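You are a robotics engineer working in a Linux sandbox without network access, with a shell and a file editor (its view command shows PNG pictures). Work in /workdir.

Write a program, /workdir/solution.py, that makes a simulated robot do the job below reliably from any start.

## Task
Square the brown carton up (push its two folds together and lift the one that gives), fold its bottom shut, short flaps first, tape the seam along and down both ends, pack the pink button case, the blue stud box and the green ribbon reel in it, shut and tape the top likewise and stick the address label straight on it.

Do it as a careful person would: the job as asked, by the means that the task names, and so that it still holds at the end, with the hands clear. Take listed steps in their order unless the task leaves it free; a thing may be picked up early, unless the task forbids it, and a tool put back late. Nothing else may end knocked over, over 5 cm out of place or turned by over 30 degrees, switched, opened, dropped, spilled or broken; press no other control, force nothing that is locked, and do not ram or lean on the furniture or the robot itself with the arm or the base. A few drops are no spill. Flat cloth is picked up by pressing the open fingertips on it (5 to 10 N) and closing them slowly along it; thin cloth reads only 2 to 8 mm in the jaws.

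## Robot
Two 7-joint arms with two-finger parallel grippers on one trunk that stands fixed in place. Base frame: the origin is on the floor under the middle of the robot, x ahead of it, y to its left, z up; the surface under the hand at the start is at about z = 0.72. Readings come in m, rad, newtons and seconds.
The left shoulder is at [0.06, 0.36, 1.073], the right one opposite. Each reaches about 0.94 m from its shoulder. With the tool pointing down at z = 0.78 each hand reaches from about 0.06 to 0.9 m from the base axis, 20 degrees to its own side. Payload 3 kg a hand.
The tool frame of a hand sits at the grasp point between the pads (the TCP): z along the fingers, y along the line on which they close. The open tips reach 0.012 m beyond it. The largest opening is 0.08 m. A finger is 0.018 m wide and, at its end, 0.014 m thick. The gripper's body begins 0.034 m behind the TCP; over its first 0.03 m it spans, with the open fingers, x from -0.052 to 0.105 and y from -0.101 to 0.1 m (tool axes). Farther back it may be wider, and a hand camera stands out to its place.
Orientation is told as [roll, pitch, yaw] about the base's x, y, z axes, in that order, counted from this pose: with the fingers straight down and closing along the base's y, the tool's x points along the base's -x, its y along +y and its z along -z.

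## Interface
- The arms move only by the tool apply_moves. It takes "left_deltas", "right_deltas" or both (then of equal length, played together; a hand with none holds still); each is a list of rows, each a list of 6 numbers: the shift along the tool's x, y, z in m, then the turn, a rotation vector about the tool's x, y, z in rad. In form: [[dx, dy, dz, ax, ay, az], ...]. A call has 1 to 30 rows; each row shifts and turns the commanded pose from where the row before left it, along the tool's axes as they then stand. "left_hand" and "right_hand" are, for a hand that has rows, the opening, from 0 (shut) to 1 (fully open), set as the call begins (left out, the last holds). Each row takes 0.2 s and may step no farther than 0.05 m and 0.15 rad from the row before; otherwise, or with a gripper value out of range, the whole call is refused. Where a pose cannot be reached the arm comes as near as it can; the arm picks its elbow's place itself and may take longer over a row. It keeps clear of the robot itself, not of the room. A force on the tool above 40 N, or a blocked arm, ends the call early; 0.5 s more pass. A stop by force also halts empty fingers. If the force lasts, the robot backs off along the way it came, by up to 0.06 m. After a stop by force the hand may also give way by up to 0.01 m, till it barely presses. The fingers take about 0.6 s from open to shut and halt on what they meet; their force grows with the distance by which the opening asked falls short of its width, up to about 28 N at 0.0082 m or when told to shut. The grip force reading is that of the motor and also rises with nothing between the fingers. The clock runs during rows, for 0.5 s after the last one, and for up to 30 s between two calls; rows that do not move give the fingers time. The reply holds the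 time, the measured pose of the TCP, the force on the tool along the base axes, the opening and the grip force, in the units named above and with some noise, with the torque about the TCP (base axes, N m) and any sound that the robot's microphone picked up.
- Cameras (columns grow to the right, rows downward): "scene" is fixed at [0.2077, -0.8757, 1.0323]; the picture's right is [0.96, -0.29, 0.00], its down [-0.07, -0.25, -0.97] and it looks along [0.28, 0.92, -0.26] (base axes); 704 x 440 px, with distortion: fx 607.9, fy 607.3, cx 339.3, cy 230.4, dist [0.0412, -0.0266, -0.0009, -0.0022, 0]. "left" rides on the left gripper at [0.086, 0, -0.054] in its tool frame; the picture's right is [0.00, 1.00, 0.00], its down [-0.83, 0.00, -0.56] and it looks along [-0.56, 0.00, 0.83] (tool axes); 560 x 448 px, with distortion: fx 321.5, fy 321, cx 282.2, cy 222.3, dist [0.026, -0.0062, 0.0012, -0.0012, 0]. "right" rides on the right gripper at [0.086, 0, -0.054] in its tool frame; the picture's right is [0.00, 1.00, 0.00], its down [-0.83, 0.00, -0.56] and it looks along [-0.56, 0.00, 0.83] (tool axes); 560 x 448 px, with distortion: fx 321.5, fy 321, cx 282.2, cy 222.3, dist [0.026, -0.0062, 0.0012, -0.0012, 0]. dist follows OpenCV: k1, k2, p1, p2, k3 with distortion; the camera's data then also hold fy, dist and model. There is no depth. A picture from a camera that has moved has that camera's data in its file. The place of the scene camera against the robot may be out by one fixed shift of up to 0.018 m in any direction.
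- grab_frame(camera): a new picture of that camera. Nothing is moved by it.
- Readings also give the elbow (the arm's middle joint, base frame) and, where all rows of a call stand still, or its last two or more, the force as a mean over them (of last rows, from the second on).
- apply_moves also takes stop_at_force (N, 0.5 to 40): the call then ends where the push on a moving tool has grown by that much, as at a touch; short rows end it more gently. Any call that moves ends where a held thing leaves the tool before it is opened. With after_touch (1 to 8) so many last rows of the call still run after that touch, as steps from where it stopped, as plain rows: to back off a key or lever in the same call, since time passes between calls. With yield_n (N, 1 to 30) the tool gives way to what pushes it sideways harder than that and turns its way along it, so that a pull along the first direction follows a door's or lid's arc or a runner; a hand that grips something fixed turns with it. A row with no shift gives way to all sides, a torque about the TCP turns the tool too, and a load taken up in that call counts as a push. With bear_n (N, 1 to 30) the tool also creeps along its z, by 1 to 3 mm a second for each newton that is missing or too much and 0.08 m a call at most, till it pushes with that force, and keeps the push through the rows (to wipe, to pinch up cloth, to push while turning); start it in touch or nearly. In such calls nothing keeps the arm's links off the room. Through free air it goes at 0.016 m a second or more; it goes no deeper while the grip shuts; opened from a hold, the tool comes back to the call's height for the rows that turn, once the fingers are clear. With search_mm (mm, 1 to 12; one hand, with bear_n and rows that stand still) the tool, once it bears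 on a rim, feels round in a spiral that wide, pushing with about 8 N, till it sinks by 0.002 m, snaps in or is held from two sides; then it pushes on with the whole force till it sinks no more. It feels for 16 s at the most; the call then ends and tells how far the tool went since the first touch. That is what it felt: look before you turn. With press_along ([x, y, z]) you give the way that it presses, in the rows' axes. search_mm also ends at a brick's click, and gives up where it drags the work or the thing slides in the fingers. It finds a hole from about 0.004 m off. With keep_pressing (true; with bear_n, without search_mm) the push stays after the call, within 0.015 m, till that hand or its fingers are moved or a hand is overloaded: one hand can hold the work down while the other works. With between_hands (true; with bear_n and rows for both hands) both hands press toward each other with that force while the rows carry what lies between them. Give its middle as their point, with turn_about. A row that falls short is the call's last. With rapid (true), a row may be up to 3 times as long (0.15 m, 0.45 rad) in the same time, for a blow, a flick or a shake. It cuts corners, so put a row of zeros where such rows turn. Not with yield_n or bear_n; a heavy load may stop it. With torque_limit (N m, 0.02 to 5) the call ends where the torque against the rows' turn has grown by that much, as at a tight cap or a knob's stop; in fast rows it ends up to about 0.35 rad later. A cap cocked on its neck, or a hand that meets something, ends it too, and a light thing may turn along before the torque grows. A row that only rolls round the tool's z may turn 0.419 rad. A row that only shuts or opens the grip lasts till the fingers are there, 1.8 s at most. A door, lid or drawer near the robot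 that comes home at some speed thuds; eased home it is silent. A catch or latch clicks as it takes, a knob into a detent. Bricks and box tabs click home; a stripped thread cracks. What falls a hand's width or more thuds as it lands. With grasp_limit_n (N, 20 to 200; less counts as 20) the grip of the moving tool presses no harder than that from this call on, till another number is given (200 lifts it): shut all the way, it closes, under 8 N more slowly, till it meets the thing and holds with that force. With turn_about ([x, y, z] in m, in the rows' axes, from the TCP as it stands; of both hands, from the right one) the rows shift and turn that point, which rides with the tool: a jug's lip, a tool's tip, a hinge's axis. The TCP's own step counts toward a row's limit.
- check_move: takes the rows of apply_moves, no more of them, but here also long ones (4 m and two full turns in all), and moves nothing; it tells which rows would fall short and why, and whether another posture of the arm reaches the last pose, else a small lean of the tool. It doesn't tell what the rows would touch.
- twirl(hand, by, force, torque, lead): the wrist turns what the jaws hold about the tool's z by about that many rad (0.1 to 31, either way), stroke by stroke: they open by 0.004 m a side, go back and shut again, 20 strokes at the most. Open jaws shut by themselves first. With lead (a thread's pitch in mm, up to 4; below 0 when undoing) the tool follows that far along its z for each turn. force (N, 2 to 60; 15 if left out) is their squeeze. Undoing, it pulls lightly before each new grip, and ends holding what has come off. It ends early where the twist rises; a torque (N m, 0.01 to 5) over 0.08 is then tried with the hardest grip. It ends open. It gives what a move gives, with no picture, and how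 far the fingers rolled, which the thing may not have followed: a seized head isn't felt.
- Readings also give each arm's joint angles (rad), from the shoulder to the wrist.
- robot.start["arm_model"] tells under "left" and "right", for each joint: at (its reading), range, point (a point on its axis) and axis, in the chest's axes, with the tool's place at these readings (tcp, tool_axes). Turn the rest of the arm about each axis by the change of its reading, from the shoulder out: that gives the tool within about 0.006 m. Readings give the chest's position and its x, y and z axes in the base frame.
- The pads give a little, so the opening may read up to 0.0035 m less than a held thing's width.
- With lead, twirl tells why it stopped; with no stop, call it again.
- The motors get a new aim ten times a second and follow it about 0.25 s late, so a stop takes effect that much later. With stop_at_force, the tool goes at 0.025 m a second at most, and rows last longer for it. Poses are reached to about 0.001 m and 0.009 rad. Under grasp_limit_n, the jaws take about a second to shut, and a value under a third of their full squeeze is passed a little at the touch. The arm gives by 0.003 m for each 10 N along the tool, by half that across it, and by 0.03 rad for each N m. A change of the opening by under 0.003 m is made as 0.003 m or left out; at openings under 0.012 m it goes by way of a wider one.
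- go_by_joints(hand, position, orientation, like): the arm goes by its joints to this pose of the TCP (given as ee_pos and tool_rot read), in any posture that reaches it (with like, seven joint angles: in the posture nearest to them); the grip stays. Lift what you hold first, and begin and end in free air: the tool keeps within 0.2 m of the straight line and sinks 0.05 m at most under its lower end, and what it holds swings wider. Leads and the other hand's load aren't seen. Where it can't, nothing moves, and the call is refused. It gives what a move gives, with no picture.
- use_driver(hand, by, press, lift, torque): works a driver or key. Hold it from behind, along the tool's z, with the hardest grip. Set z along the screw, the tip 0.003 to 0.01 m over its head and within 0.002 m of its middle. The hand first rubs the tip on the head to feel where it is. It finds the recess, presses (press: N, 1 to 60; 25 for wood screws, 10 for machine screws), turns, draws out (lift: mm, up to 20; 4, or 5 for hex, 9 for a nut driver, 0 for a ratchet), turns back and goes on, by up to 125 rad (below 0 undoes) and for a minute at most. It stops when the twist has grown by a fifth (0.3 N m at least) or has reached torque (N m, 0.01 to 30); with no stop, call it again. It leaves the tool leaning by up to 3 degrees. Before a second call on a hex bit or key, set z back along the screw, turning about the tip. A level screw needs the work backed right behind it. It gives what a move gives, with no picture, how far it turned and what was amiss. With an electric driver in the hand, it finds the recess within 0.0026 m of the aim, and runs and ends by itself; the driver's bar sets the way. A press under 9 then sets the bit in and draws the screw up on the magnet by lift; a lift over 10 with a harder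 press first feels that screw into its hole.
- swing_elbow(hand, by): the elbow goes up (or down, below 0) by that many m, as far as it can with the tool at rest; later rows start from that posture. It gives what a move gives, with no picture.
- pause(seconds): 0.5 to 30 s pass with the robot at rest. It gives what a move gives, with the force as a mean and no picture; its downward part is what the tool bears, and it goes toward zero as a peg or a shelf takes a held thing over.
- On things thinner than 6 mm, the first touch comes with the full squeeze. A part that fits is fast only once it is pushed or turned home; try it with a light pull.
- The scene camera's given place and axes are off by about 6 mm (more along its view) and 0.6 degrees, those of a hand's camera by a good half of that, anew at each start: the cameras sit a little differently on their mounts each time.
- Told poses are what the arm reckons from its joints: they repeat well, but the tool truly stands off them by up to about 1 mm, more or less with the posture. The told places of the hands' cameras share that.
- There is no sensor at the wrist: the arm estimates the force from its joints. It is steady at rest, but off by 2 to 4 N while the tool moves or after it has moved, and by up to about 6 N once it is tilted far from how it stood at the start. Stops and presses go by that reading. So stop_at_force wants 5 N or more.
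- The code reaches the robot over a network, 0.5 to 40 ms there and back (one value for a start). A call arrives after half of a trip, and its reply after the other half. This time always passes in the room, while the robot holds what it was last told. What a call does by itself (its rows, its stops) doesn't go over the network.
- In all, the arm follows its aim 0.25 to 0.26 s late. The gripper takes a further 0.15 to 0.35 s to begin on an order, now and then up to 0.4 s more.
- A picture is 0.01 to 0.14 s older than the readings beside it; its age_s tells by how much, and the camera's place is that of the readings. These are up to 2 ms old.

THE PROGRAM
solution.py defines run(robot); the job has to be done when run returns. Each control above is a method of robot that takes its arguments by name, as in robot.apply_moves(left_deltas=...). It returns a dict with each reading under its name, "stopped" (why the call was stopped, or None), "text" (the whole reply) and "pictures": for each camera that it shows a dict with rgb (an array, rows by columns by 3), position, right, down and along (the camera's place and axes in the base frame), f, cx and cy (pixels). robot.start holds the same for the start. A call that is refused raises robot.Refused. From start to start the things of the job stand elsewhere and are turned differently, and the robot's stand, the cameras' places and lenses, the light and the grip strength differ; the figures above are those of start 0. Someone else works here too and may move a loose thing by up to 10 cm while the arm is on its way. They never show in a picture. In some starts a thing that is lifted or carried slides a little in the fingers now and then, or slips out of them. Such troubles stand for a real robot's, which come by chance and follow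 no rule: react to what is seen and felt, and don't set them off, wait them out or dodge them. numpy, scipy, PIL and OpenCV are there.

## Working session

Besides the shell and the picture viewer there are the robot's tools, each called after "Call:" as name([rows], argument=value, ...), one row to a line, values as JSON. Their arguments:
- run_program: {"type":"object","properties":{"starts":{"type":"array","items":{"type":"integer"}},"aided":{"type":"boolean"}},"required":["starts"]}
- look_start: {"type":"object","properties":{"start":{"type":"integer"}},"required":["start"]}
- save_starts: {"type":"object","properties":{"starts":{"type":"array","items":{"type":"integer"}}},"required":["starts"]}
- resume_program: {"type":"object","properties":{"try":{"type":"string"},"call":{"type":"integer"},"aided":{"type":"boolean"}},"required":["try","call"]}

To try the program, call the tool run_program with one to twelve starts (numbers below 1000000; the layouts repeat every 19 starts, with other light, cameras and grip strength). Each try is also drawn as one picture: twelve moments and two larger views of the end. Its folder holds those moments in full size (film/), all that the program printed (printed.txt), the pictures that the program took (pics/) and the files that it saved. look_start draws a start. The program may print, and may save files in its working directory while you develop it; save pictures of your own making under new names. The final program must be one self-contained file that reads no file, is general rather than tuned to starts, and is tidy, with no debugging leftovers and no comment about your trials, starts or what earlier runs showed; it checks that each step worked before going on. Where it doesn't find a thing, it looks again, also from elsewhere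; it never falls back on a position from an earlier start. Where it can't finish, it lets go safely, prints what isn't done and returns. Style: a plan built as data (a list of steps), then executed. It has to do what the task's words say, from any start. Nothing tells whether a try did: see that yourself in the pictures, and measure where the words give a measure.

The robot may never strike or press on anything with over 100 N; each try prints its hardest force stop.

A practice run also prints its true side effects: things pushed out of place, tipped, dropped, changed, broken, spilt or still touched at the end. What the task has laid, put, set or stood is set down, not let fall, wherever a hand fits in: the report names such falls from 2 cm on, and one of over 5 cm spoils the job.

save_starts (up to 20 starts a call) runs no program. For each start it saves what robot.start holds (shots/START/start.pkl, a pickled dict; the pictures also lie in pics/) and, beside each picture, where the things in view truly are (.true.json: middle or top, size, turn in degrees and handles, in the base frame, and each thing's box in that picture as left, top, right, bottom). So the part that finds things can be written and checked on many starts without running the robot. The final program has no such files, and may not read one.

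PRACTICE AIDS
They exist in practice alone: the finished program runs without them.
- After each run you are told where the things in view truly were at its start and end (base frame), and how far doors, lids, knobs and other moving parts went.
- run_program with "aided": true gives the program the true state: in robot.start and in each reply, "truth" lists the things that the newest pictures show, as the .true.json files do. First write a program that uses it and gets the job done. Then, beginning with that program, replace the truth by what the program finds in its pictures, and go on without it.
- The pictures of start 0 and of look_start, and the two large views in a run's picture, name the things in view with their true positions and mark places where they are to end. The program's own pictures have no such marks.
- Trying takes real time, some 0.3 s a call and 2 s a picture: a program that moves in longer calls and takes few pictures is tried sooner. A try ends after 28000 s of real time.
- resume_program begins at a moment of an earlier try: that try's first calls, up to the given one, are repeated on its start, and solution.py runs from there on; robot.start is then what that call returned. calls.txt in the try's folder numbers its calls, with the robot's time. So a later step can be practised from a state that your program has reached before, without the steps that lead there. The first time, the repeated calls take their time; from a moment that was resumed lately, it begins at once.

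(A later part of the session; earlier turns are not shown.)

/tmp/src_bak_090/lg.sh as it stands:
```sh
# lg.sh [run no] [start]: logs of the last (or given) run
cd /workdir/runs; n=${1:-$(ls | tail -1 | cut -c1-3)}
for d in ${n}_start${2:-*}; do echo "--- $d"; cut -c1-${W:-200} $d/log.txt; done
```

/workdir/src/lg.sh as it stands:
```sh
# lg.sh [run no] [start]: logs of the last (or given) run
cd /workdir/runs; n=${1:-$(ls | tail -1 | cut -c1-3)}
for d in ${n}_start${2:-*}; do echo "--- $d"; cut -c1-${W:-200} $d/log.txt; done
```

```bash
cd /workdir; for s in 22 23 24 26; do W=130 bash src/lg.sh 092 $s | grep -v "^== [0-5] \|leaflet"; done
```

```text
--- 092_start22
   places 0.355 -0.149 3 | 0.400 -0.234 -16 | 0.440 -0.234 0 clutter ['0.51 -0.70 0.02 0.02', '0.55 -0.89 0.09 0.05', '0.58 -0.74 
   (56 green ribbon reel 0.598 -0.111 0.734 -60.0 -> 0.599 -0.142 0.734 -61.0 t0)
   find 56 green s0.51/0.07 off -1 1   
   find 63 flat s0.37/1.11 off 0 -0 0.1   
   find 80 flat s0.40/1.18 off 2 -1 -0.3   
   find 110 squared s0.38/1.12 off -0 13 -0.2 91  
   find 134 carton s0.29/1.24 off -0 0 0.2 -0 1 1 2 89  
   find 150 carton s0.30/1.37 off -1 -0 0.4 0 1 96 97 89  
== 6 @150 t=291 (475s) fold the long bottom flaps down
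   find 169 carton s0.28/1.19 off 0 1 0.0 53 52 97 98 89  
== 7 @169 t=335 (534s) take the tape gun
   find 174 tape s0.47/0.29 off -1 -1 -0.9   
== 8 @182 t=360 (559s) tape the bottom
   gun truth [0.452, -0.04, 1.065] -102.0 90 fit 0.450 -0.039 1.065
   find 190 held s0.37/0.07 off -1 -3 -0.3   
Could not tape the bottom: the arms find no way to their places
== 7 @201 t=397 (614s) take the tape gun
   (208 red tape gun 0.452 -0.040 1.065 -102.0 -> 0.456 -0.520 0.749 8.0 t0)
   find 209 carton s0.29/1.21 off -0 -0 -0.0 53 52 97 97 89  
   find 213 tape s0.47/0.30 off -1 -2 -0.4   
   confirm 216 tape s0.39/0.15 off -2 -1 -0.5   ERR -2 -4 -1.5
== 8 @221 t=433 (659s) tape the bottom
   gun truth [0.452, -0.041, 1.066] -102.0 90 fit 0.451 -0.040 1.065
   find 229 held s0.37/0.07 off -1 -2 -0.1   
Could not tape the bottom: the arms find no way to their places
== 7 @242 t=472 (727s) take the tape gun
   (251 red tape gun 0.452 -0.041 1.066 -102.0 -> 0.456 -0.521 0.749 7.0 t0)
   find 252 carton s0.28/1.19 off 0 0 0.0 53 52 97 98 89  
   find 256 tape s0.47/0.30 off -1 -2 -0.4   
== 8 @264 t=512 (772s) tape the bottom
   gun truth [0.452, -0.041, 1.065] -105.0 90 fit 0.450 -0.040 1.065
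   find 272 held s0.37/0.07 off -1 -2 -0.1   
Could not tape the bottom: the arms find no way to their places
== 7 @284 t=549 (831s) take the tape gun
   (292 red tape gun 0.452 -0.041 1.065 -105.0 -> 0.456 -0.522 0.749 7.0 t0)
   find 293 carton s0.29/1.24 off 0 0 0.0 53 52 97 97 89  
   find 297 tape s0.48/0.30 off -1 -2 -0.5   
   confirm 300 tape s0.39/0.14 off -2 -1 -0.6   ERR -2 -4 -1.4
== 8 @305 t=588 (881s) tape the bottom
   gun truth [0.452, -0.041, 1.065] -105.0 90 fit 0.450 -0.040 1.065
   find 313 held s0.36/0.07 off -1 -3 -0.2   
Could not tape the bottom: the arms find no way to their places
Not done: tape the bottom; put the tape gun back; check the bottom tape; set the carton straight; lay it on its side; stand it upr
== end @328 t=633 (958s) cpu 98 {'go_by_joints': 416, 'apply_moves': 276, 'grab_frame': 54, 'pause': 50}
--- 092_start23
   places 0.420 -0.046 3 | 0.420 -0.131 -19 | 0.460 -0.131 0 clutter ['0.45 -0.81 0.02 0.02', '0.59 -0.80 0.09 0.05', '0.56 -0.61 
   (52 blue stud box 0.482 0.138 0.736 89.0 -> 0.450 0.135 0.736 58.0 t0)
   find 52 blue s0.33/0.09 off 10 -10 29.6   
   (68 blue stud box 0.450 0.135 0.736 58.0 -> 0.526 0.135 0.736 59.0 t0)
   find 68 blue s0.38/0.11 off 0 -0 0.3   
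   find 75 flat s0.37/1.15 off 1 0 0.0   
   find 96 flat s0.35/1.08 off -1 -2 0.1   
   room 101 12
   find 125 squared s0.38/1.15 off 1 21 -0.0 91  
   find 125 flat s0.15/0.20 off -4 107 0.2   ERR -4 133 0.3
   find 147 carton s0.29/1.23 off -0 0 -0.0 0 -2 2 2 90  
   find 147 squared s0.13/0.15 off 38 -81 -24.5 88  
   find 162 carton s0.32/1.48 off -0 1 0.5 0 0 98 97 89  
== 6 @162 t=314 (499s) fold the long bottom flaps down
   find 183 carton s0.31/1.38 off 0 -1 -0.1 53 52 97 96 88  
== 7 @183 t=361 (558s) take the tape gun
   find 188 tape s0.45/0.28 off -1 -2 -0.8   
== 8 @196 t=387 (586s) tape the bottom
   gun truth [0.485, 0.058, 1.065] -103.0 89 fit 0.456 0.068 1.062
   find 204 held s0.28/0.09 off 2 -30 -0.0   
Could not tape the bottom: the tape is not cut
== 7 @253 t=507 (792s) take the tape gun
   (259 red tape gun 0.485 0.058 1.065 -103.0 -> 0.507 -0.428 0.749 7.0 t0)
   find 260 carton s0.24/0.74 off 2 15 4.2 90 89 89 90 87  
   find 265 tape s0.46/0.29 off 0 -3 -0.8   
   STOP 274 stopped in row 7 (right hand): the held thing left the tool; the commanded pose is now the measured one
Could not take the tape gun: stopped in row 7 (right hand): the held thing left the tool; the commanded pose is now the measured o
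== 7 @274 t=539 (830s) take the tape gun
   (279 red tape gun 0.507 -0.428 0.749 7.0 -> 0.480 -0.449 0.749 16.0 t0)
   find 280 carton s0.26/0.84 off 0 -0 -0.1 89 78 90 89 87  
   find 284 tape s0.42/0.26 off -21 7 9.9   
== 8 @292 t=568 (868s) tape the bottom
   gun truth [0.478, 0.076, 1.066] -105.0 90 fit 0.449 0.084 1.064
   find 300 held s0.29/0.10 off 0 -31 -0.2   
   room 300 4
Could not tape the bottom: the arms find no way to their places
== 7 @312 t=611 (953s) take the tape gun
   (319 red tape gun 0.478 0.076 1.066 -105.0 -> 0.480 -0.449 0.749 16.0 t0)
   find 320 carton s0.26/0.85 off -0 -0 0.1 91 77 90 90 87  
   find 324 tape s0.45/0.28 off -1 -0 -0.2   
== 8 @333 t=644 (1012s) tape the bottom
   gun truth [0.478, 0.077, 1.065] -101.0 90 fit 0.449 0.084 1.062
   find 341 held s0.28/0.09 off 2 -30 0.1   
   room 341 3
Could not tape the bottom: the arms find no way to their places
== 7 @354 t=690 (1106s) take the tape gun
   (360 red tape gun 0.478 0.077 1.065 -101.0 -> 0.480 -0.449 0.749 16.0 t0)
   find 361 carton s0.26/0.85 off 0 -0 -0.0 90 77 90 90 87  
   find 365 tape s0.44/0.27 off 0 -1 -0.4   
   confirm 368 tape s0.39/0.14 off -2 -1 -0.8   ERR -2 -2 -1.1
== 8 @373 t=721 (1146s) tape the bottom
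   gun truth [0.478, 0.077, 1.065] -104.0 90 fit 0.449 0.084 1.063
   find 381 held s0.28/0.09 off 2 -30 0.0   
   room 381 3
Could not tape the bottom: the arms find no way to their places
Not done: tape the bottom; put the tape gun back; check the bottom tape; set the carton straight; lay it on its side; stand it upr
== end @399 t=773 (1236s) cpu 107 {'go_by_joints': 529, 'apply_moves': 425, 'grab_frame': 61, 'pause': 52}
--- 092_start24
   places 0.341 -0.205 6 | 0.400 -0.272 -16 | 0.440 -0.272 0 clutter ['0.50 -0.75 0.02 0.02', '0.54 -0.93 0.05 0.04', '0.59 -0.79 
   confirm 42 blue s0.29/0.05 off 1 -5 0.3   ERR 1 -5 0.3
   find 50 blue s0.43/0.14 off -1 2 28.9   
   confirm 54 blue s0.29/0.04 off -0 -6 0.2   ERR 1 -5 0.0
   find 62 blue s0.43/0.14 off -1 1 29.2   
   confirm 66 blue s0.29/0.05 off -1 -6 1.0   ERR 0 -5 1.1
   find 74 blue s0.43/0.14 off -1 1 29.2   
   find 86 blue s0.43/0.14 off -2 1 28.0   
   (98 green ribbon reel 0.556 -0.167 0.734 62.0 -> 0.556 -0.094 0.734 63.0 t0)
   find 98 green s0.52/0.08 off 0 -3   
   find 105 flat s0.41/1.24 off 1 -1 0.0   
   room 109 11
   find 134 squared s0.39/1.26 off -1 26 -0.2 90  
   find 134 flat s0.17/0.27 off 1 125 -0.7   ERR 1 144 -0.2
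   REFUSED 150 go_by_joints: it found no way there; nothing moved right 0.59 -0.24 -1.43 2.68 -0.37 2.01 -0.30
   find 160 carton s0.26/1.03 off -0 -1 -0.2 0 1 1 1 90  
   find 176 carton s0.29/1.33 off -1 0 0.3 0 0 96 96 89  
== 6 @176 t=357 (540s) fold the long bottom flaps down
Could not fold the long bottom flaps down: the arms find no way to their places
== 6 @176 t=357 (543s) fold the long bottom flaps down
   find 181 carton s0.29/1.29 off 0 0 -0.1 0 1 96 96 90  
Could not fold the long bottom flaps down: the arms find no way to their places
== 6 @181 t=365 (555s) fold the long bottom flaps down
   find 186 carton s0.28/1.28 off -0 0 0.1 0 0 96 96 90  
Could not fold the long bottom flaps down: the arms find no way to their places
== 6 @186 t=373 (570s) fold the long bottom flaps down
   find 191 carton s0.28/1.27 off 0 0 0.0 0 1 96 96 89  
Could not fold the long bottom flaps down: the arms find no way to their places
Not done: fold the long bottom flaps down; take the tape gun; tape the bottom; put the tape gun back; check the bottom tape; set t
== end @194 t=391 (590s) cpu 91 {'go_by_joints': 208, 'apply_moves': 179, 'grab_frame': 36, 'pause': 18}
--- 092_start26
   places 0.470 -0.087 3 | 0.470 -0.172 -22 | 0.510 -0.172 0 clutter ['0.49 -0.86 0.02 0.02', '0.62 -0.84 0.09 0.04', '0.61 -0.65 
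   (48 blue stud box 0.518 0.065 0.736 108.0 -> 0.569 0.074 0.736 138.0 t0)
   find 48 blue s0.52/0.20 off -7 -8 -29.5   
   (61 blue stud box 0.569 0.074 0.736 138.0 -> 0.570 0.094 0.736 138.0 t0)
   find 61 blue s0.44/0.13 off 18 -18 -0.6   
   (74 green ribbon reel 0.697 -0.033 0.734 -74.0 -> 0.697 -0.063 0.734 -73.0 t0)
   find 74 green s0.51/0.07 off -1 2   
   find 80 flat s0.35/1.12 off 0 -0 -0.1   
   find 97 flat s0.33/1.01 off 0 -1 0.0   
   room 100 12
   confirm 103 flat s0.33/0.13 off -1 1 -2.0   ERR -2 0 -2.0
   find 124 squared s0.36/1.04 off 2 20 -0.4 89  
   find 124 flat s0.16/0.23 off 2 110 -0.2   ERR 1 136 -0.2
   travel 140 left 2 off 0.24
   find 147 carton s0.28/1.16 off 1 -1 0.0 -0 1 1 2 90  
   find 147 squared s0.12/0.12 off 37 -82 -27.3 89  
   find 162 carton s0.30/1.35 off -0 1 0.4 -0 1 95 97 89  
== 6 @162 t=319 (485s) fold the long bottom flaps down
   find 184 carton s0.30/1.28 off 3 -0 -0.1 52 52 95 96 88  
== 7 @184 t=369 (538s) take the tape gun
   find 189 tape s0.45/0.28 off -1 -2 -1.2   
== 8 @197 t=393 (563s) tape the bottom
   gun truth [0.549, 0.011, 1.064] -104.0 89 fit 0.547 0.013 1.065
   find 205 held s0.38/0.07 off -1 -1 0.2   
   room 205 5
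Could not tape the bottom: the arms find no way to their places
== 7 @218 t=435 (635s) take the tape gun
   (226 red tape gun 0.549 0.011 1.064 -104.0 -> 0.550 -0.463 0.749 8.0 t0)
   find 227 carton s0.30/1.30 off -0 0 -0.0 52 52 96 96 88  
   find 232 tape s0.45/0.28 off 1 -1 -0.4   
   confirm 236 tape s0.37/0.14 off -2 -2 -0.6   ERR -3 -3 -1.2
== 8 @241 t=474 (682s) tape the bottom
   gun truth [0.548, 0.012, 1.064] -107.0 89 fit 0.547 0.013 1.066
   find 249 held s0.38/0.07 off -1 -1 0.1   
Could not tape the bottom: the arms find no way to their places
== 7 @261 t=515 (741s) take the tape gun
   (266 red tape gun 0.548 0.012 1.064 -107.0 -> 0.551 -0.462 0.749 7.0 t0)
   find 267 carton s0.30/1.28 off 0 -0 0.1 53 52 96 96 88  
   find 272 tape s0.45/0.28 off -0 -1 -0.6   
== 8 @281 t=547 (777s) tape the bottom
   gun truth [0.548, 0.012, 1.064] -107.0 90 fit 0.546 0.014 1.065
   find 289 held s0.37/0.07 off -1 -3 -0.1   
   room 289 4
Could not tape the bottom: the arms find no way to their places
   travel 296 right 1 off 0.21
== 7 @301 t=587 (849s) take the tape gun
   (306 red tape gun 0.548 0.012 1.064 -107.0 -> 0.550 -0.462 0.749 7.0 t0)
   find 307 carton s0.30/1.29 off -0 0 0.0 52 52 96 96 88  
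   find 312 tape s0.45/0.28 off -1 -1 -0.6   
   confirm 316 tape s0.37/0.14 off -2 -2 -0.5   ERR -2 -3 -1.3
== 8 @321 t=619 (891s) tape the bottom
   gun truth [0.548, 0.013, 1.065] -110.0 90 fit 0.546 0.014 1.065
   find 328 held s0.38/0.07 off -1 -2 -0.1   
   room 328 4
Could not tape the bottom: the arms find no way to their places
Not done: tape the bottom; put the tape gun back; check the bottom tape; set the carton straight; lay it on its side; stand it upr
== end @342 t=662 (979s) cpu 113 {'go_by_joints': 413, 'apply_moves': 308, 'grab_frame': 55, 'pause': 42}
```

```bash
cd /workdir/src; cat h_eyes.py; cat d_see.py
```

```text
# ---------------------------------------------------------------- finding the things

Look = namedtuple("Look", "shape tint height step swing least angles", defaults=((),))
BUTTONS = [box for x in (-0.0245, 0, 0.0245) for y in (-0.012, 0.012) for box in drum(shift(x, y), 0.0115, 0.012, 4)]
HANDLE = Box(shift(-0.2295, 0.0335), vec(0.0635, 0.009, 0.0135))
SHEET = Box(np.eye(4), vec(0.0575, 0.0385, 0.0003))
LOOKS = {
    "leaflet": Look(lambda _: leaflet_boxes(np.eye(4), 0.001), None, 0, 0.016, 25, 0.2),
    "label": Look(lambda _: [SHEET, block(shift(0.027, 0, -FEEDER_HEIGHT), 0.057, 0.059, 0.0735)], None, FEEDER_HEIGHT, 0.008, 180, 0.2),
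    "stuck label": Look(lambda _: [SHEET], WOOD, 0, 0.006, 24, 0.2),
    "tape gun": Look(lambda _: [HANDLE] + drum(shift(-0.1055, 0.061, 0.0255), 0.0365, 0.0005), RED, GUN_HALF_HEIGHT, 0.006, 180, 0.18),
    "held gun": Look(lambda _: moved(turn(X, -90), [HANDLE]), RED, 0, 0.004, 24, 0.2),
    "flat carton": Look(lambda _: panels(2.3), None, 0, 0.011, 90, 0.15),
    "pink button case": Look(lambda _: BUTTONS, PINK, 0.015, 0.005, 90, 0.07),
    "blue stud box": Look(lambda _: [Box(np.eye(4), GOODS["blue stud box"])], BLUE, 0.016, 0.005, 90, 0.15),
    REEL: Look(lambda _: drum(shift(z=0.0138), 0.0262, 0.0005) + drum(np.eye(4), 0.024, 0.013), GREEN, 0.014, 0.005, 0, 0.2),
    "squared carton": Look(lambda angles: tube_panels(*angles), None, 0, 0.008, 20, 0.12, (88,)),
    "lying carton": Look(lambda angles: moved(shift(0.0346), tube_panels(*angles, top=(90,) * 4)), None, 0, 0.008, 20, 0.12, (90,)),
    "carton": Look(None, None, 0, 0.008, 20, 0.12)}
SIGNS = {"leaflet": (lambda tones: 1 - WOOD(tones), 5, 0.4), "label": (by_dark_grey, 5, 0.6), "tape gun": (RED, 8, 0.1),
         "flat carton": (WOOD, 25, 0.9), **{name: (LOOKS[name].tint, 5, 0.3) for name in GOODS}}


def grid(step, xs, ys, z=0.0):
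    return vec(*itertools.product(np.arange(*xs, step), np.arange(*ys, step), [z]))


def tint_shares(views, tint, points, blur=1):
    """A tint at the points in each view, masked where the view doesn't show the point."""
    pixels = [view.project(points)[0] for view in views]
    return np.ma.array([sample(blurred(tint(view.tones), blur), each) for view, each in zip(views, pixels)],
                       mask=[sample(view.clear, each) < 0.5 for view, each in zip(views, pixels)])


def disc(step, radius):
    shifts = grid(step, *[(-radius, radius + step / 2)] * 2)
    return shifts[np.linalg.norm(shifts, axis=1) < 1.05 * radius]


def best_fits(wire, views, frames, angles, step):
    """Fits from each of the frames, the best first. Near the best ones it searches finely, as a like edge may have misled them."""
    fits = sorted((wire.refine(views, frame, angles, (0.8 * step, 0.002, 0.0007)) for frame in frames), key=lambda fit: -fit.score)
    fits += [wire.refine(views, frame, fit.angles, (0.0015, 0.0007)) for fit in fits[:2]
             for frame in wire.search(views, fit.frame, fit.angles, disc(0.3 * step, 1.5 * step), 8, 0.3 * step, 3)]
    return sorted(fits, key=lambda fit: -fit.score)


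def table_corner(views):
    cells = grid(0.005, (0.1, 0.7), (-0.7, 0.7), TABLE).reshape(120, -1, 3)
    wood = np.ma.median(tint_shares(views, WOOD, cells), 0).filled(0) > 0.5
    patches = cv2.connectedComponents(cv2.morphologyEx(np.uint8(wood), cv2.MORPH_OPEN, np.ones((3, 3))))[1]
    wood = patches == np.bincount(patches[wood]).argmax()
    front = np.percentile(np.where(wood, cells[..., 0], 9).min(0)[wood.any(0)], 45)
    return shift(front, np.percentile(np.where(wood, cells[..., 1], -9).max(1)[wood.any(1)], 60), TABLE)


def discover(name, views, table):
    """Seeks a thing wherever on the table there is a sign of it; None if it isn't made out."""
    look, (tint, blur, least) = LOOKS[name], SIGNS[name]
    wire = Wireframe(look.shape, vec(), look.tint)
    middle = wire.placed(np.eye(4), vec())[1].mean(0)
    spots = carry(table, grid(look.step, (0.01, 0.58), (-1.1, 0), look.height + middle[2]))
    spots = spots[tint_shares(views, tint, spots, blur).mean(0).filled(0) > least]
    if not len(spots):
        return None
    centre = np.median(spots, 0)
    frames = wire.search(views, shift(*centre - middle), vec(), spots - centre, look.swing, look.step, 12)
    fit = best_fits(wire, views, frames, vec(), look.step)[0]
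    return fit.frame if fit.support > look.least else None


def wire_of(name, state):
    """The wireframe of a thing, with its frame and angles in a state."""
    if isinstance(state, Standing):
        angles = vec(*flap_angles(state).values(), 89)
        return Wireframe(functools.partial(standing_panels, state.rim), angles, None), state.frame, angles
    angles = vec(*LOOKS[name].angles)
    return Wireframe(LOOKS[name].shape, angles, LOOKS[name].tint), state, angles


def find_fit(name, views, guess, radius=0.128):
    look, (wire, frame, angles) = LOOKS[name], wire_of(name, guess)
    frames = wire.search(views, frame, angles, disc(look.step, radius), min(look.swing, 90 if name in GOODS else 24), look.step, 6)
    fits = best_fits(wire, views, [frame, *frames], angles, look.step)
    if isinstance(guess, Standing) and np.min(guess.long) < 75:
        for fit in fits[:2]:
            for flap in range(4):
                fit = wire.swing(views, fit, flap, range(-72, 108, 7))
            fits.append(wire.refine(views, fit.frame, fit.angles, (0.004, 0.002, 0.0007)))
    return max(fits, key=lambda fit: fit.score)


def recognise(name, views, guess, **limits):
    """(score, state) of a thing that lies near where it is guessed to; the state is None if it isn't made out."""
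    fit = find_fit(name, views, guess, **limits)
    if fit.support < LOOKS[name].least or len(fit.angles) and abs(fit.angles[-1] - 90) > 20:
        return -1.0, None
    if not isinstance(guess, Standing):
        return fit.score, fit.frame
    long, short = fit.angles[:2], fit.angles[2:4]
    return fit.score, Standing(fit.frame, guess.rim, guess.short if long.min() > 35 else short, long)


def clutter_boxes(views, table, known, level, height):
    """Boxes of a height round what else reaches up to a level: where no view sees through to the bare wood."""
    cells = carry(table, grid(0.005, (0.03, 0.378), (-1.2, -0.03))).reshape(70, -1, 3)
    shares = tint_shares(views, BARE_WOOD, cells + (0, 0, level))
    unknown = box_gap(np.pad(cells + (0, 0, 0.02), ((0, 0), (0, 0), (0, 1)))[:, :, None], known) > 0.03
    solid = np.uint8((shares.max(0).filled(1) < 0.3) & (shares.count(0) > 2) & unknown)
    count, patches = cv2.connectedComponents(cv2.morphologyEx(solid, cv2.MORPH_OPEN, np.ones((4, 4))))
    outlines = [cv2.minAreaRect(np.float32(cells[patches == index][:, :2])) for index in range(1, count)]
    return [block(place(*middle, TABLE, yaw), *np.maximum(vec(*size) / 2, 0.019), height) for middle, size, yaw in outlines]


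def is_gone(name, views, frame, screens):
    """Whether the views that have a free sight of a place show that one of the goods has left it."""
    points = carry(frame, grid(0.25, (-0.75, 0.8), (-0.75, 0.8), 1) * GOODS[name])
    shares = tint_shares(views, LOOKS[name].tint, points, 2)
    shares[np.array([ray_hits(view.frame[:3, 3], points, screens) for view in views])] = np.ma.masked
    return shares.count() > 30 and shares.mean() < 0.15


def place_inside(name, views, carton):
    """How far along the open carton one of the goods lies in it; None if it isn't seen there."""
    cells = grid(0.004, (-0.06, 0.061), (-0.096, 0.097), 0.065 if name == REEL else 0.037)
    found = tint_shares(views, LOOKS[name].tint, carry(carton.frame, cells)).max(0).filled(0) > 0.5
    return cells[found, 1].mean() if found.sum() > 10 else None


def tape_shares(views, carton):
    """How much of the seam, and of each end wall just under it, is seen to be taped."""
    parts = [grid(0.005, (-0.01, 0.011), (-0.095, 0.096))]
    parts += [grid(0.005, (-0.01, 0.011), (-0.025, -0.009))[:, (0, 2, 1)] + (0, end * HALF_LENGTH, 0) for end in (1, -1)]
    facing = [views] + [[view for view in views if carry(np.linalg.inv(carton.frame), view.frame[:3, 3])[1] * end > 0] for end in (1, -1)]
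    return [np.mean(tint_shares(seeing, TAPE, carry(lid(carton), part)).max(0).filled(0) > 0.5) for part, seeing in zip(parts, facing)]


SURVEY = [("left", (0.47, 0.08, TABLE), 0.46, 12, 0), ("left", (0.52, 0, TABLE), 0.42, 25, -85), ("left", (0.72, -0.15, 0.8), 0.45, 50, -35),
          ("right", (0.47, -0.42, TABLE), 0.46, 12, 0), ("right", (0.52, -0.2, TABLE), 0.42, 25, 85), ("right", (0.72, -0.25, 0.8), 0.45, 50, 15),
          ("right", (0.6, -0.68, TABLE), 0.46, 30, -85), ("right", (0.62, -0.66, TABLE), 0.46, 10, 0), ("right", (0.62, -0.7, TABLE), 0.48, 35, 10)]
UNSEEN = [Box(shift(0.7, 0, 0.6), vec(0.5, 1.2, 0.25)), Box(shift(0.94, -0.5, 0.8), vec(0.2, 0.7, 0.2)), *wall_boxes(shift(0.22, 0, TABLE))]


class Eyes:
    """The hands' cameras."""

    def __init__(self, rig):
        self.rig = rig
        self.errors = dict.fromkeys(HANDS, np.eye(4))
        self.table = None

    def view(self, hand):
        rig = self.rig
        picture, fingers = rig.picture(hand), finger_cover(rig.gap(hand))
        fingers[:, :3] = carry(rig.measured(hand), fingers[:, :3])
        other = arm_balls(OTHER[hand], rig.joints(OTHER[hand]), finger_balls(rig.gap(OTHER[hand])))[0, FOREARM_BALLS:]
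        view = View(picture, hand, np.vstack([fingers, other]))
        view.frame = view.frame @ self.errors[hand]
        return view

    def look(self, target, distance, choices):
        """Views of a target from the first of the choices, {hand: (tilt, heading)}, that the empty hands can take."""
        choices = [{hand: angles for hand, angles in choice.items() if not len(self.rig.load[hand])} for choice in choices]
        motion = self.rig.perform(look_motions(target, distance, filter(None, choices)), least=0.01)
        return [self.view(hand) for hand in paths_of(motion.legs)]

    def sweep(self, count=len(SURVEY), swing=0):
        """Views of the whole table; with a swing, from other sides."""
        return [view for hand, target, distance, tilt, heading in SURVEY[:count]
                for view in self.look(target, distance, [{hand: (tilt, heading + swing + more)} for more in (0, 20, -20, -swing)])]

    def survey(self, swing):
        """Learns how the cameras sit and what stands in the way; gives the places of the things of the job."""
        obstacles = self.rig.obstacles
        obstacles["table"], self.errors = UNSEEN, dict.fromkeys(HANDS, np.eye(4))
        views = self.sweep(swing=swing)
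        self.errors = mount_errors(views)
        for view in views:
            view.frame = view.frame @ self.errors[view.hand]
        self.table = table_corner(views[:6])
        found = {name: discover(name, views[:6], self.table) for name in SIGNS}
        missing = [name for name, frame in found.items() if frame is None]
        require(not missing, "not to be seen: " + ", ".join(missing))
        obstacles.update(table=table_boxes(self.table), wall=wall_boxes(self.table), leaflet=leaflet_boxes(found.pop("leaflet")))
        known = obstacles["leaflet"] + [box for name, frame in found.items() for box in SIGHTS[name].boxes(frame)]
        obstacles["clutter"] = clutter_boxes(views, self.table, known, 0.055, 0.11) + clutter_boxes(views, self.table, known, 0.006, 0.012)
        return found


# ---------------------------------------------------------------- pictures, and shapes fitted to their edges

TABLE = 0.72
CAMERA_MOUNT = shift(0.0865, 0, -0.0535) @ turn(Y, -34.1) @ turn(Z, 90)
MOUNT_SPREAD = vec(0.002, 0.002, 0.005, 0.0035, 0.0035, 0.0035)
POSE_SPREAD = vec(0.0004, 0.0004, 0.0004, 0.0006, 0.0006, 0.0006)
TONE_AXES = np.float32([(1 / 3, 1 / 3, 1 / 3), (2, 0, -2), (1.5, -3, 1.5)])
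ACROSS = np.arange(-0.016, 0.0161, 0.0004, dtype=np.float32)
Fit = namedtuple("Fit", "score support frame angles")


def viewpoint(target, distance, tilt, yaw):
    """Tool pose whose camera sees the target from that far, tilted from the vertical toward the yaw's direction."""
    camera = place(*target, yaw) @ turn(Y, -tilt) @ DOWN @ turn(Z, 90) @ shift(z=-distance)
    return camera @ np.linalg.inv(CAMERA_MOUNT)


def small_pose(values):
    return pose(values[:3], Rotation.from_rotvec(values[3:]).as_matrix())


def blurred(image, width):
    return cv2.GaussianBlur(image, (0, 0), width)


def sample(image, pixels):
    """An image's values at pixels given as complex numbers; zero outside it."""
    rows = np.atleast_2d(pixels)
    values = cv2.remap(image, np.float32(rows.real), np.float32(rows.imag), cv2.INTER_LINEAR)
    return values.reshape(pixels.shape + image.shape[2:])


def colour(hue, least, most=9):
    """A tint: it tells how surely each pixel has a colour. Hues go by the red and blue that it has more than green."""
    def tint(tones):
        red, green, blue = cv2.split(tones)
        along = (red - green) * cos(hue) + (blue - green) * sin(hue)
        aside = (blue - green) * cos(hue) - (red - green) * sin(hue)
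        strength = np.minimum(along - 2 * np.maximum(np.abs(aside) - 0.25 * along, 0) - least, most - along)
        return np.clip(0.5 + strength / least, 0, 1)

    return tint


WOOD, BARE_WOOD, TAPE, RED = colour(-64, 0.17), colour(-64, 0.17, 0.62), colour(-61, 0.52), colour(-5, 0.45)
PINK, BLUE, GREEN = colour(21, 0.16, 0.66), colour(125, 0.22), colour(202, 0.25)


def paper(tones):
    return np.float32((tones.mean(2) > np.median(tones) - 0.2) & (np.ptp(tones, axis=2) < 0.3))


def by_dark_grey(tones):
    """Where a pixel is not wood and has a dark grey patch near it."""
    level = tones.mean(2)
    dark = np.uint8((level < np.median(level) - 0.3) & (np.ptp(tones, axis=2) < 0.3))
    return cv2.dilate(cv2.erode(dark, np.ones((9, 9))), np.ones((121, 121))) * (1 - WOOD(tones))


class View:
    """A hand camera's picture without distortion; the balls cover what of the robot may be in it."""

    def __init__(self, picture, hand, balls):
        self.hand = hand
        self.lens = vec((picture["f"], 0, picture["cx"]), (0, picture.get("fy", picture["f"]), picture["cy"]), (0, 0, 1))
        self.frame = pose(picture["position"], vec(picture["right"], picture["down"], picture["along"]).T)
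        self.rgb = cv2.undistort(np.uint8(picture["rgb"]), self.lens, vec(*picture.get("dist", [0] * 5)))
        self.tones = np.log(blurred(np.float32(self.rgb), 0.8) + 8)
        self.clear = np.pad(np.ones(np.subtract(self.rgb.shape[:2], 16), np.float32), 8)
        for ball, pixel, depth in zip(balls, *self.project(balls[:, :3])):
            if depth > 1.5 * ball[3] and abs(pixel) < 2000:
                cv2.circle(self.clear, (int(pixel.real), int(pixel.imag)), int(picture["f"] * ball[3] / depth) + 4, 0, -1)
        self.fields = {}

    def project(self, points):
        """Pixels, as complex numbers, and depths."""
        seen = np.float32(points - self.frame[:3, 3]) @ np.float32(self.frame[:3, :3] @ self.lens.T)
        depths = np.maximum(seen[..., 2], 0.001)
        return (seen[..., 0] + 1j * seen[..., 1]) / depths, depths

    def normals(self, points, directions):
        """Pixels of points on edges, and the ways across those edges."""
        pixels = self.project(points)[0]
        across = (self.project(points + 0.002 * directions)[0] - pixels) * 1j
        return pixels, across / (np.abs(across) + 1e-6)

    def field(self, tint, blur):
        """The edges of a tint, or all edges: vectors of twice their angle, of length 1 at a clear edge."""
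        if (tint, blur) not in self.fields:
            if blur:
                self.fields[tint, blur] = blurred(self.field(tint, 0), blur) * max(1, blur / 2)
            else:
                image = blurred(tint(self.tones), 1)[..., None] if tint else self.tones @ TONE_AXES.T
                down, right = np.gradient(image, axis=(0, 1))
                energy = (right ** 2 + down ** 2).sum(2)
                level = cv2.dilate(energy, np.ones((5, 5))) + (0.003 if tint else 0.0001 + 3 * np.median(energy))
                field = np.dstack([(right ** 2 - down ** 2).sum(2), 2 * (right * down).sum(2)])
                self.fields[tint, 0] = field * (self.clear / level)[..., None]
        return self.fields[tint, blur]

    def response(self, tint, blur, pixels, normals):
        values, doubled = sample(self.field(tint, blur), pixels), normals ** 2
        return values[..., 0] * doubled.real + values[..., 1] * doubled.imag


def mount_errors(views):
    """How the hands' cameras truly sit: so that the rays to features that two views share meet."""
    sift, features, pairs = cv2.SIFT_create(1200, contrastThreshold=0.02), [], []
    for view in views:
        grey = cv2.createCLAHE(2, (4, 4)).apply(cv2.cvtColor(view.rgb, cv2.COLOR_RGB2GRAY))
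        spots, marks = sift.detectAndCompute(grey, np.uint8(view.clear))
        features.append((vec(*((*spot.pt, 1) for spot in spots)) - (0.25, 0.25, 0), marks))
    for i, j in itertools.combinations(range(len(views)), 2):
        matches = cv2.BFMatcher().knnMatch(features[i][1], features[j][1], 2)
        matches = np.array([(a.queryIdx, a.trainIdx) for a, b in matches if a.distance < 0.8 * b.distance], int).reshape(-1, 2)
        pairs.append([(k, features[k][0][column] @ np.linalg.inv(views[k].lens).T) for k, column in zip((i, j), matches.T)])
    spread = np.array([MOUNT_SPREAD] * 2 + [POSE_SPREAD] * len(views))

    def misses(values):
        """By how many pixels the rays miss each other; features that are not on the table don't count."""
        errors, result = values.reshape(-1, 6) * spread, []
        frames = [view.frame @ small_pose(errors[HANDS.index(view.hand)] + error) for view, error in zip(views, errors[2:])]
        for pair in pairs:
            first, second = (rays @ frames[k][:3, :3].T for k, rays in pair)
            base, normal = frames[pair[1][0]][:3, 3] - frames[pair[0][0]][:3, 3], np.cross(first, second)
            size = np.linalg.norm(normal, axis=1)
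            depths = vec(*((np.cross(base, rays) * normal).sum(1) for rays in (first, second))) / size ** 2
            miss = views[0].lens[0, 0] * (normal @ base) / size / np.hypot(*depths)
            result.append(np.where(np.abs(depths - 0.5).max(0) < 0.35, miss, 99))
        return np.concatenate(result)

    values = np.zeros(spread.size)
    for gate in (8, 3, 1.2, 0.8):
        used = np.abs(misses(values)) < gate
        values = least_squares(lambda each: np.r_[np.tanh(misses(each)[used] / gate) * 2, each], values, max_nfev=5).x
    return {hand: small_pose(error * MOUNT_SPREAD) for hand, error in zip(HANDS, values.reshape(-1, 6))}


def ray_hits(eye, points, boxes):
    """Whether the way from the eye to each point leads through one of the boxes."""
    hit = np.zeros(len(points), bool)
    for frame, half in boxes:
        start, slopes = (eye - frame[:3, 3]) @ frame[:3, :3], 1 / ((points - eye) @ frame[:3, :3] + 1e-12)
        middle, reach = -start * slopes, half * np.abs(slopes)
        hit |= np.maximum((middle - reach).max(1), 0) < np.minimum((middle + reach).min(1), 1)
    return hit


class Wireframe:
    """Points along the edges of a shape: a function that gives boxes for the angles of its hinges."""

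    def __init__(self, shape, angles, tint):
        self.shape, self.tint = shape, tint
        halves = np.array([box.half for box in shape(angles)])
        self.spacing = np.clip(halves.sum() / 100, 0.003, 0.011)
        rows = []
        for (owner, half), axis, signs in itertools.product(enumerate(halves), range(3), itertools.product((-1, 1), repeat=2)):
            along, first, second = np.roll(np.eye(3), -axis, 0) * vec(1, *signs)[:, None]
            count = int(2 * half[axis] / self.spacing)
            rows += [(owner, (first + second + along * (2 * k + 1 - count) / count) * half, along, first, second) for k in range(count)]
        self.owners, *self.local = map(np.array, zip(*rows))

    def placed(self, frame, angles):
        """The boxes, and the points with the directions of their edges and of the two faces that meet there."""
        boxes = [Box(frame @ box.frame, box.half) for box in self.shape(angles)]
        frames = np.array([box.frame for box in boxes])[self.owners]
        points, *directions = (np.einsum("nij,nj->ni", frames[:, :3, :3], local) for local in self.local)
        return boxes, points + frames[:, :3, 3], *directions

    def visible(self, frame, angles, views):
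        """Points and directions, and for each view which of the points lie on an outer edge that faces it."""
        boxes, points, along, first, second = self.placed(frame, angles)
        beside = np.pad([points + 0.001 * a - 0.0005 * b for a, b in ((first, second), (second, first))], ((0, 0), (0, 0), (0, 1)))
        outer = box_gap(beside.swapaxes(0, 1), boxes) > 0
        return points, along, [outer & ~ray_hits(view.frame[:3, 3], points + 0.0002 * (first + second), boxes) for view in views]

    def scores(self, views, frame, angles, blur, shifts=np.zeros((1, 3)), every=1):
        """The summed edge response for each shift of the shape, and the number of points in sight."""
        points, along, seen = self.visible(frame, angles, views)
        total = count = 0
        for view, chosen in zip(views, seen):
            chosen = np.flatnonzero(chosen)[::every]
            if len(chosen):
                pixels, normals = view.normals(points[chosen] + shifts[:, None], along[chosen])
                total = total + view.response(self.tint, blur, pixels, normals).sum(1)
                count = count + sample(view.clear, pixels).sum(1)
        return total + np.zeros(len(shifts)), count

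    def search(self, views, frame, angles, shifts, swing, step, keep):
        """The best few places, well apart, among a frame's shifts along its axes and its turns by up to the swing."""
        points, shifts = self.placed(np.eye(4), angles)[1], shifts @ frame[:3, :3].T
        middle = shift(*points.mean(0))
        count = math.ceil(math.radians(swing) * 1.3 * np.linalg.norm(points.std(0)[:2]) / step)
        frames = [frame @ middle @ turn(Z, yaw) @ np.linalg.inv(middle) for yaw in np.linspace(-swing, swing, 2 * count + 1)]
        blur = round(0.45 * step * views[0].lens[0, 0] / min(np.linalg.norm(view.frame[:3, 3] - frame[:3, 3]) for view in views))
        rated = [self.scores(views, each, angles, blur, shifts, math.ceil(1.2 * step / self.spacing)) for each in frames]
        table = np.array([total / np.sqrt(count + 20) for total, count in rated])
        for _ in range(keep):
            row, column = np.unravel_index(table.argmax(), table.shape)
            yield shift(*shifts[column]) @ frames[row]
            table[max(row - 1, 0):row + 2, np.linalg.norm(shifts - shifts[column], axis=1) < 1.5 * step] = -np.inf

    def refine(self, views, frame, angles, widths):
        """Draws the shape onto the edges near it, looking ever less far across them."""
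        for widest, narrowest in zip(widths, widths[1:]):
            points, along, seen = self.visible(frame, angles, views)
            nudges = np.eye(3 + len(angles)) * np.r_[0.001, 0.001, 0.5, np.ones(len(angles))]
            nudged = np.array([self.placed(frame @ place(*nudge[:2], 0, nudge[2]), angles + nudge[3:])[1] for nudge in nudges])
            slopes, profiles = [], []
            for view, chosen in zip(views, seen):
                if chosen.any():
                    pixels, normals = view.normals(points[chosen], along[chosen])
                    strides = normals * view.lens[0, 0] / view.project(points[chosen])[1]
                    slopes.append(((view.project(nudged[:, chosen])[0] - pixels) / (strides + 1e-9)).real.T)
                    profiles.append(view.response(self.tint, 0, pixels[:, None] + strides[:, None] * ACROSS, normals[:, None]))
            if not slopes:
                break
            slopes, profiles, change = np.vstack(slopes), np.maximum(np.vstack(profiles), 0) ** 2, np.zeros(len(nudges))
            for width in np.geomspace(widest, narrowest, 10):
                window = profiles * np.exp(-0.5 * ((ACROSS - np.float32(slopes @ change)[:, None]) / np.float32(width)) ** 2)
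                stiffness = slopes.T @ (slopes * window.sum(1)[:, None]) + 1e-6 * np.eye(len(change))
                change = np.linalg.solve(stiffness, slopes.T @ (window @ ACROSS))
            change = change @ nudges
            frame, angles = frame @ place(*change[:2], 0, change[2]), angles + change[3:]
        total, count = self.scores(views, frame, angles, 1)
        return Fit((total[0] - 0.1 * np.sum(count)) * self.spacing, total[0] / (np.sum(count) + 1), frame, angles)

    def swing(self, views, fit, index, values):
        """The fit with one hinge at another of the values, if that is clearly better."""
        trials = [fit.angles] + [np.where(np.arange(len(fit.angles)) == index, value, fit.angles) for value in values]
        rated = [self.scores(views, fit.frame, angles, 3) for angles in trials]
        gains = vec(*(total[0] - 0.08 * np.sum(count) for total, count in rated))
        return fit._replace(angles=trials[np.argmax(gains + 2 * (np.arange(len(gains)) == 0))])
```

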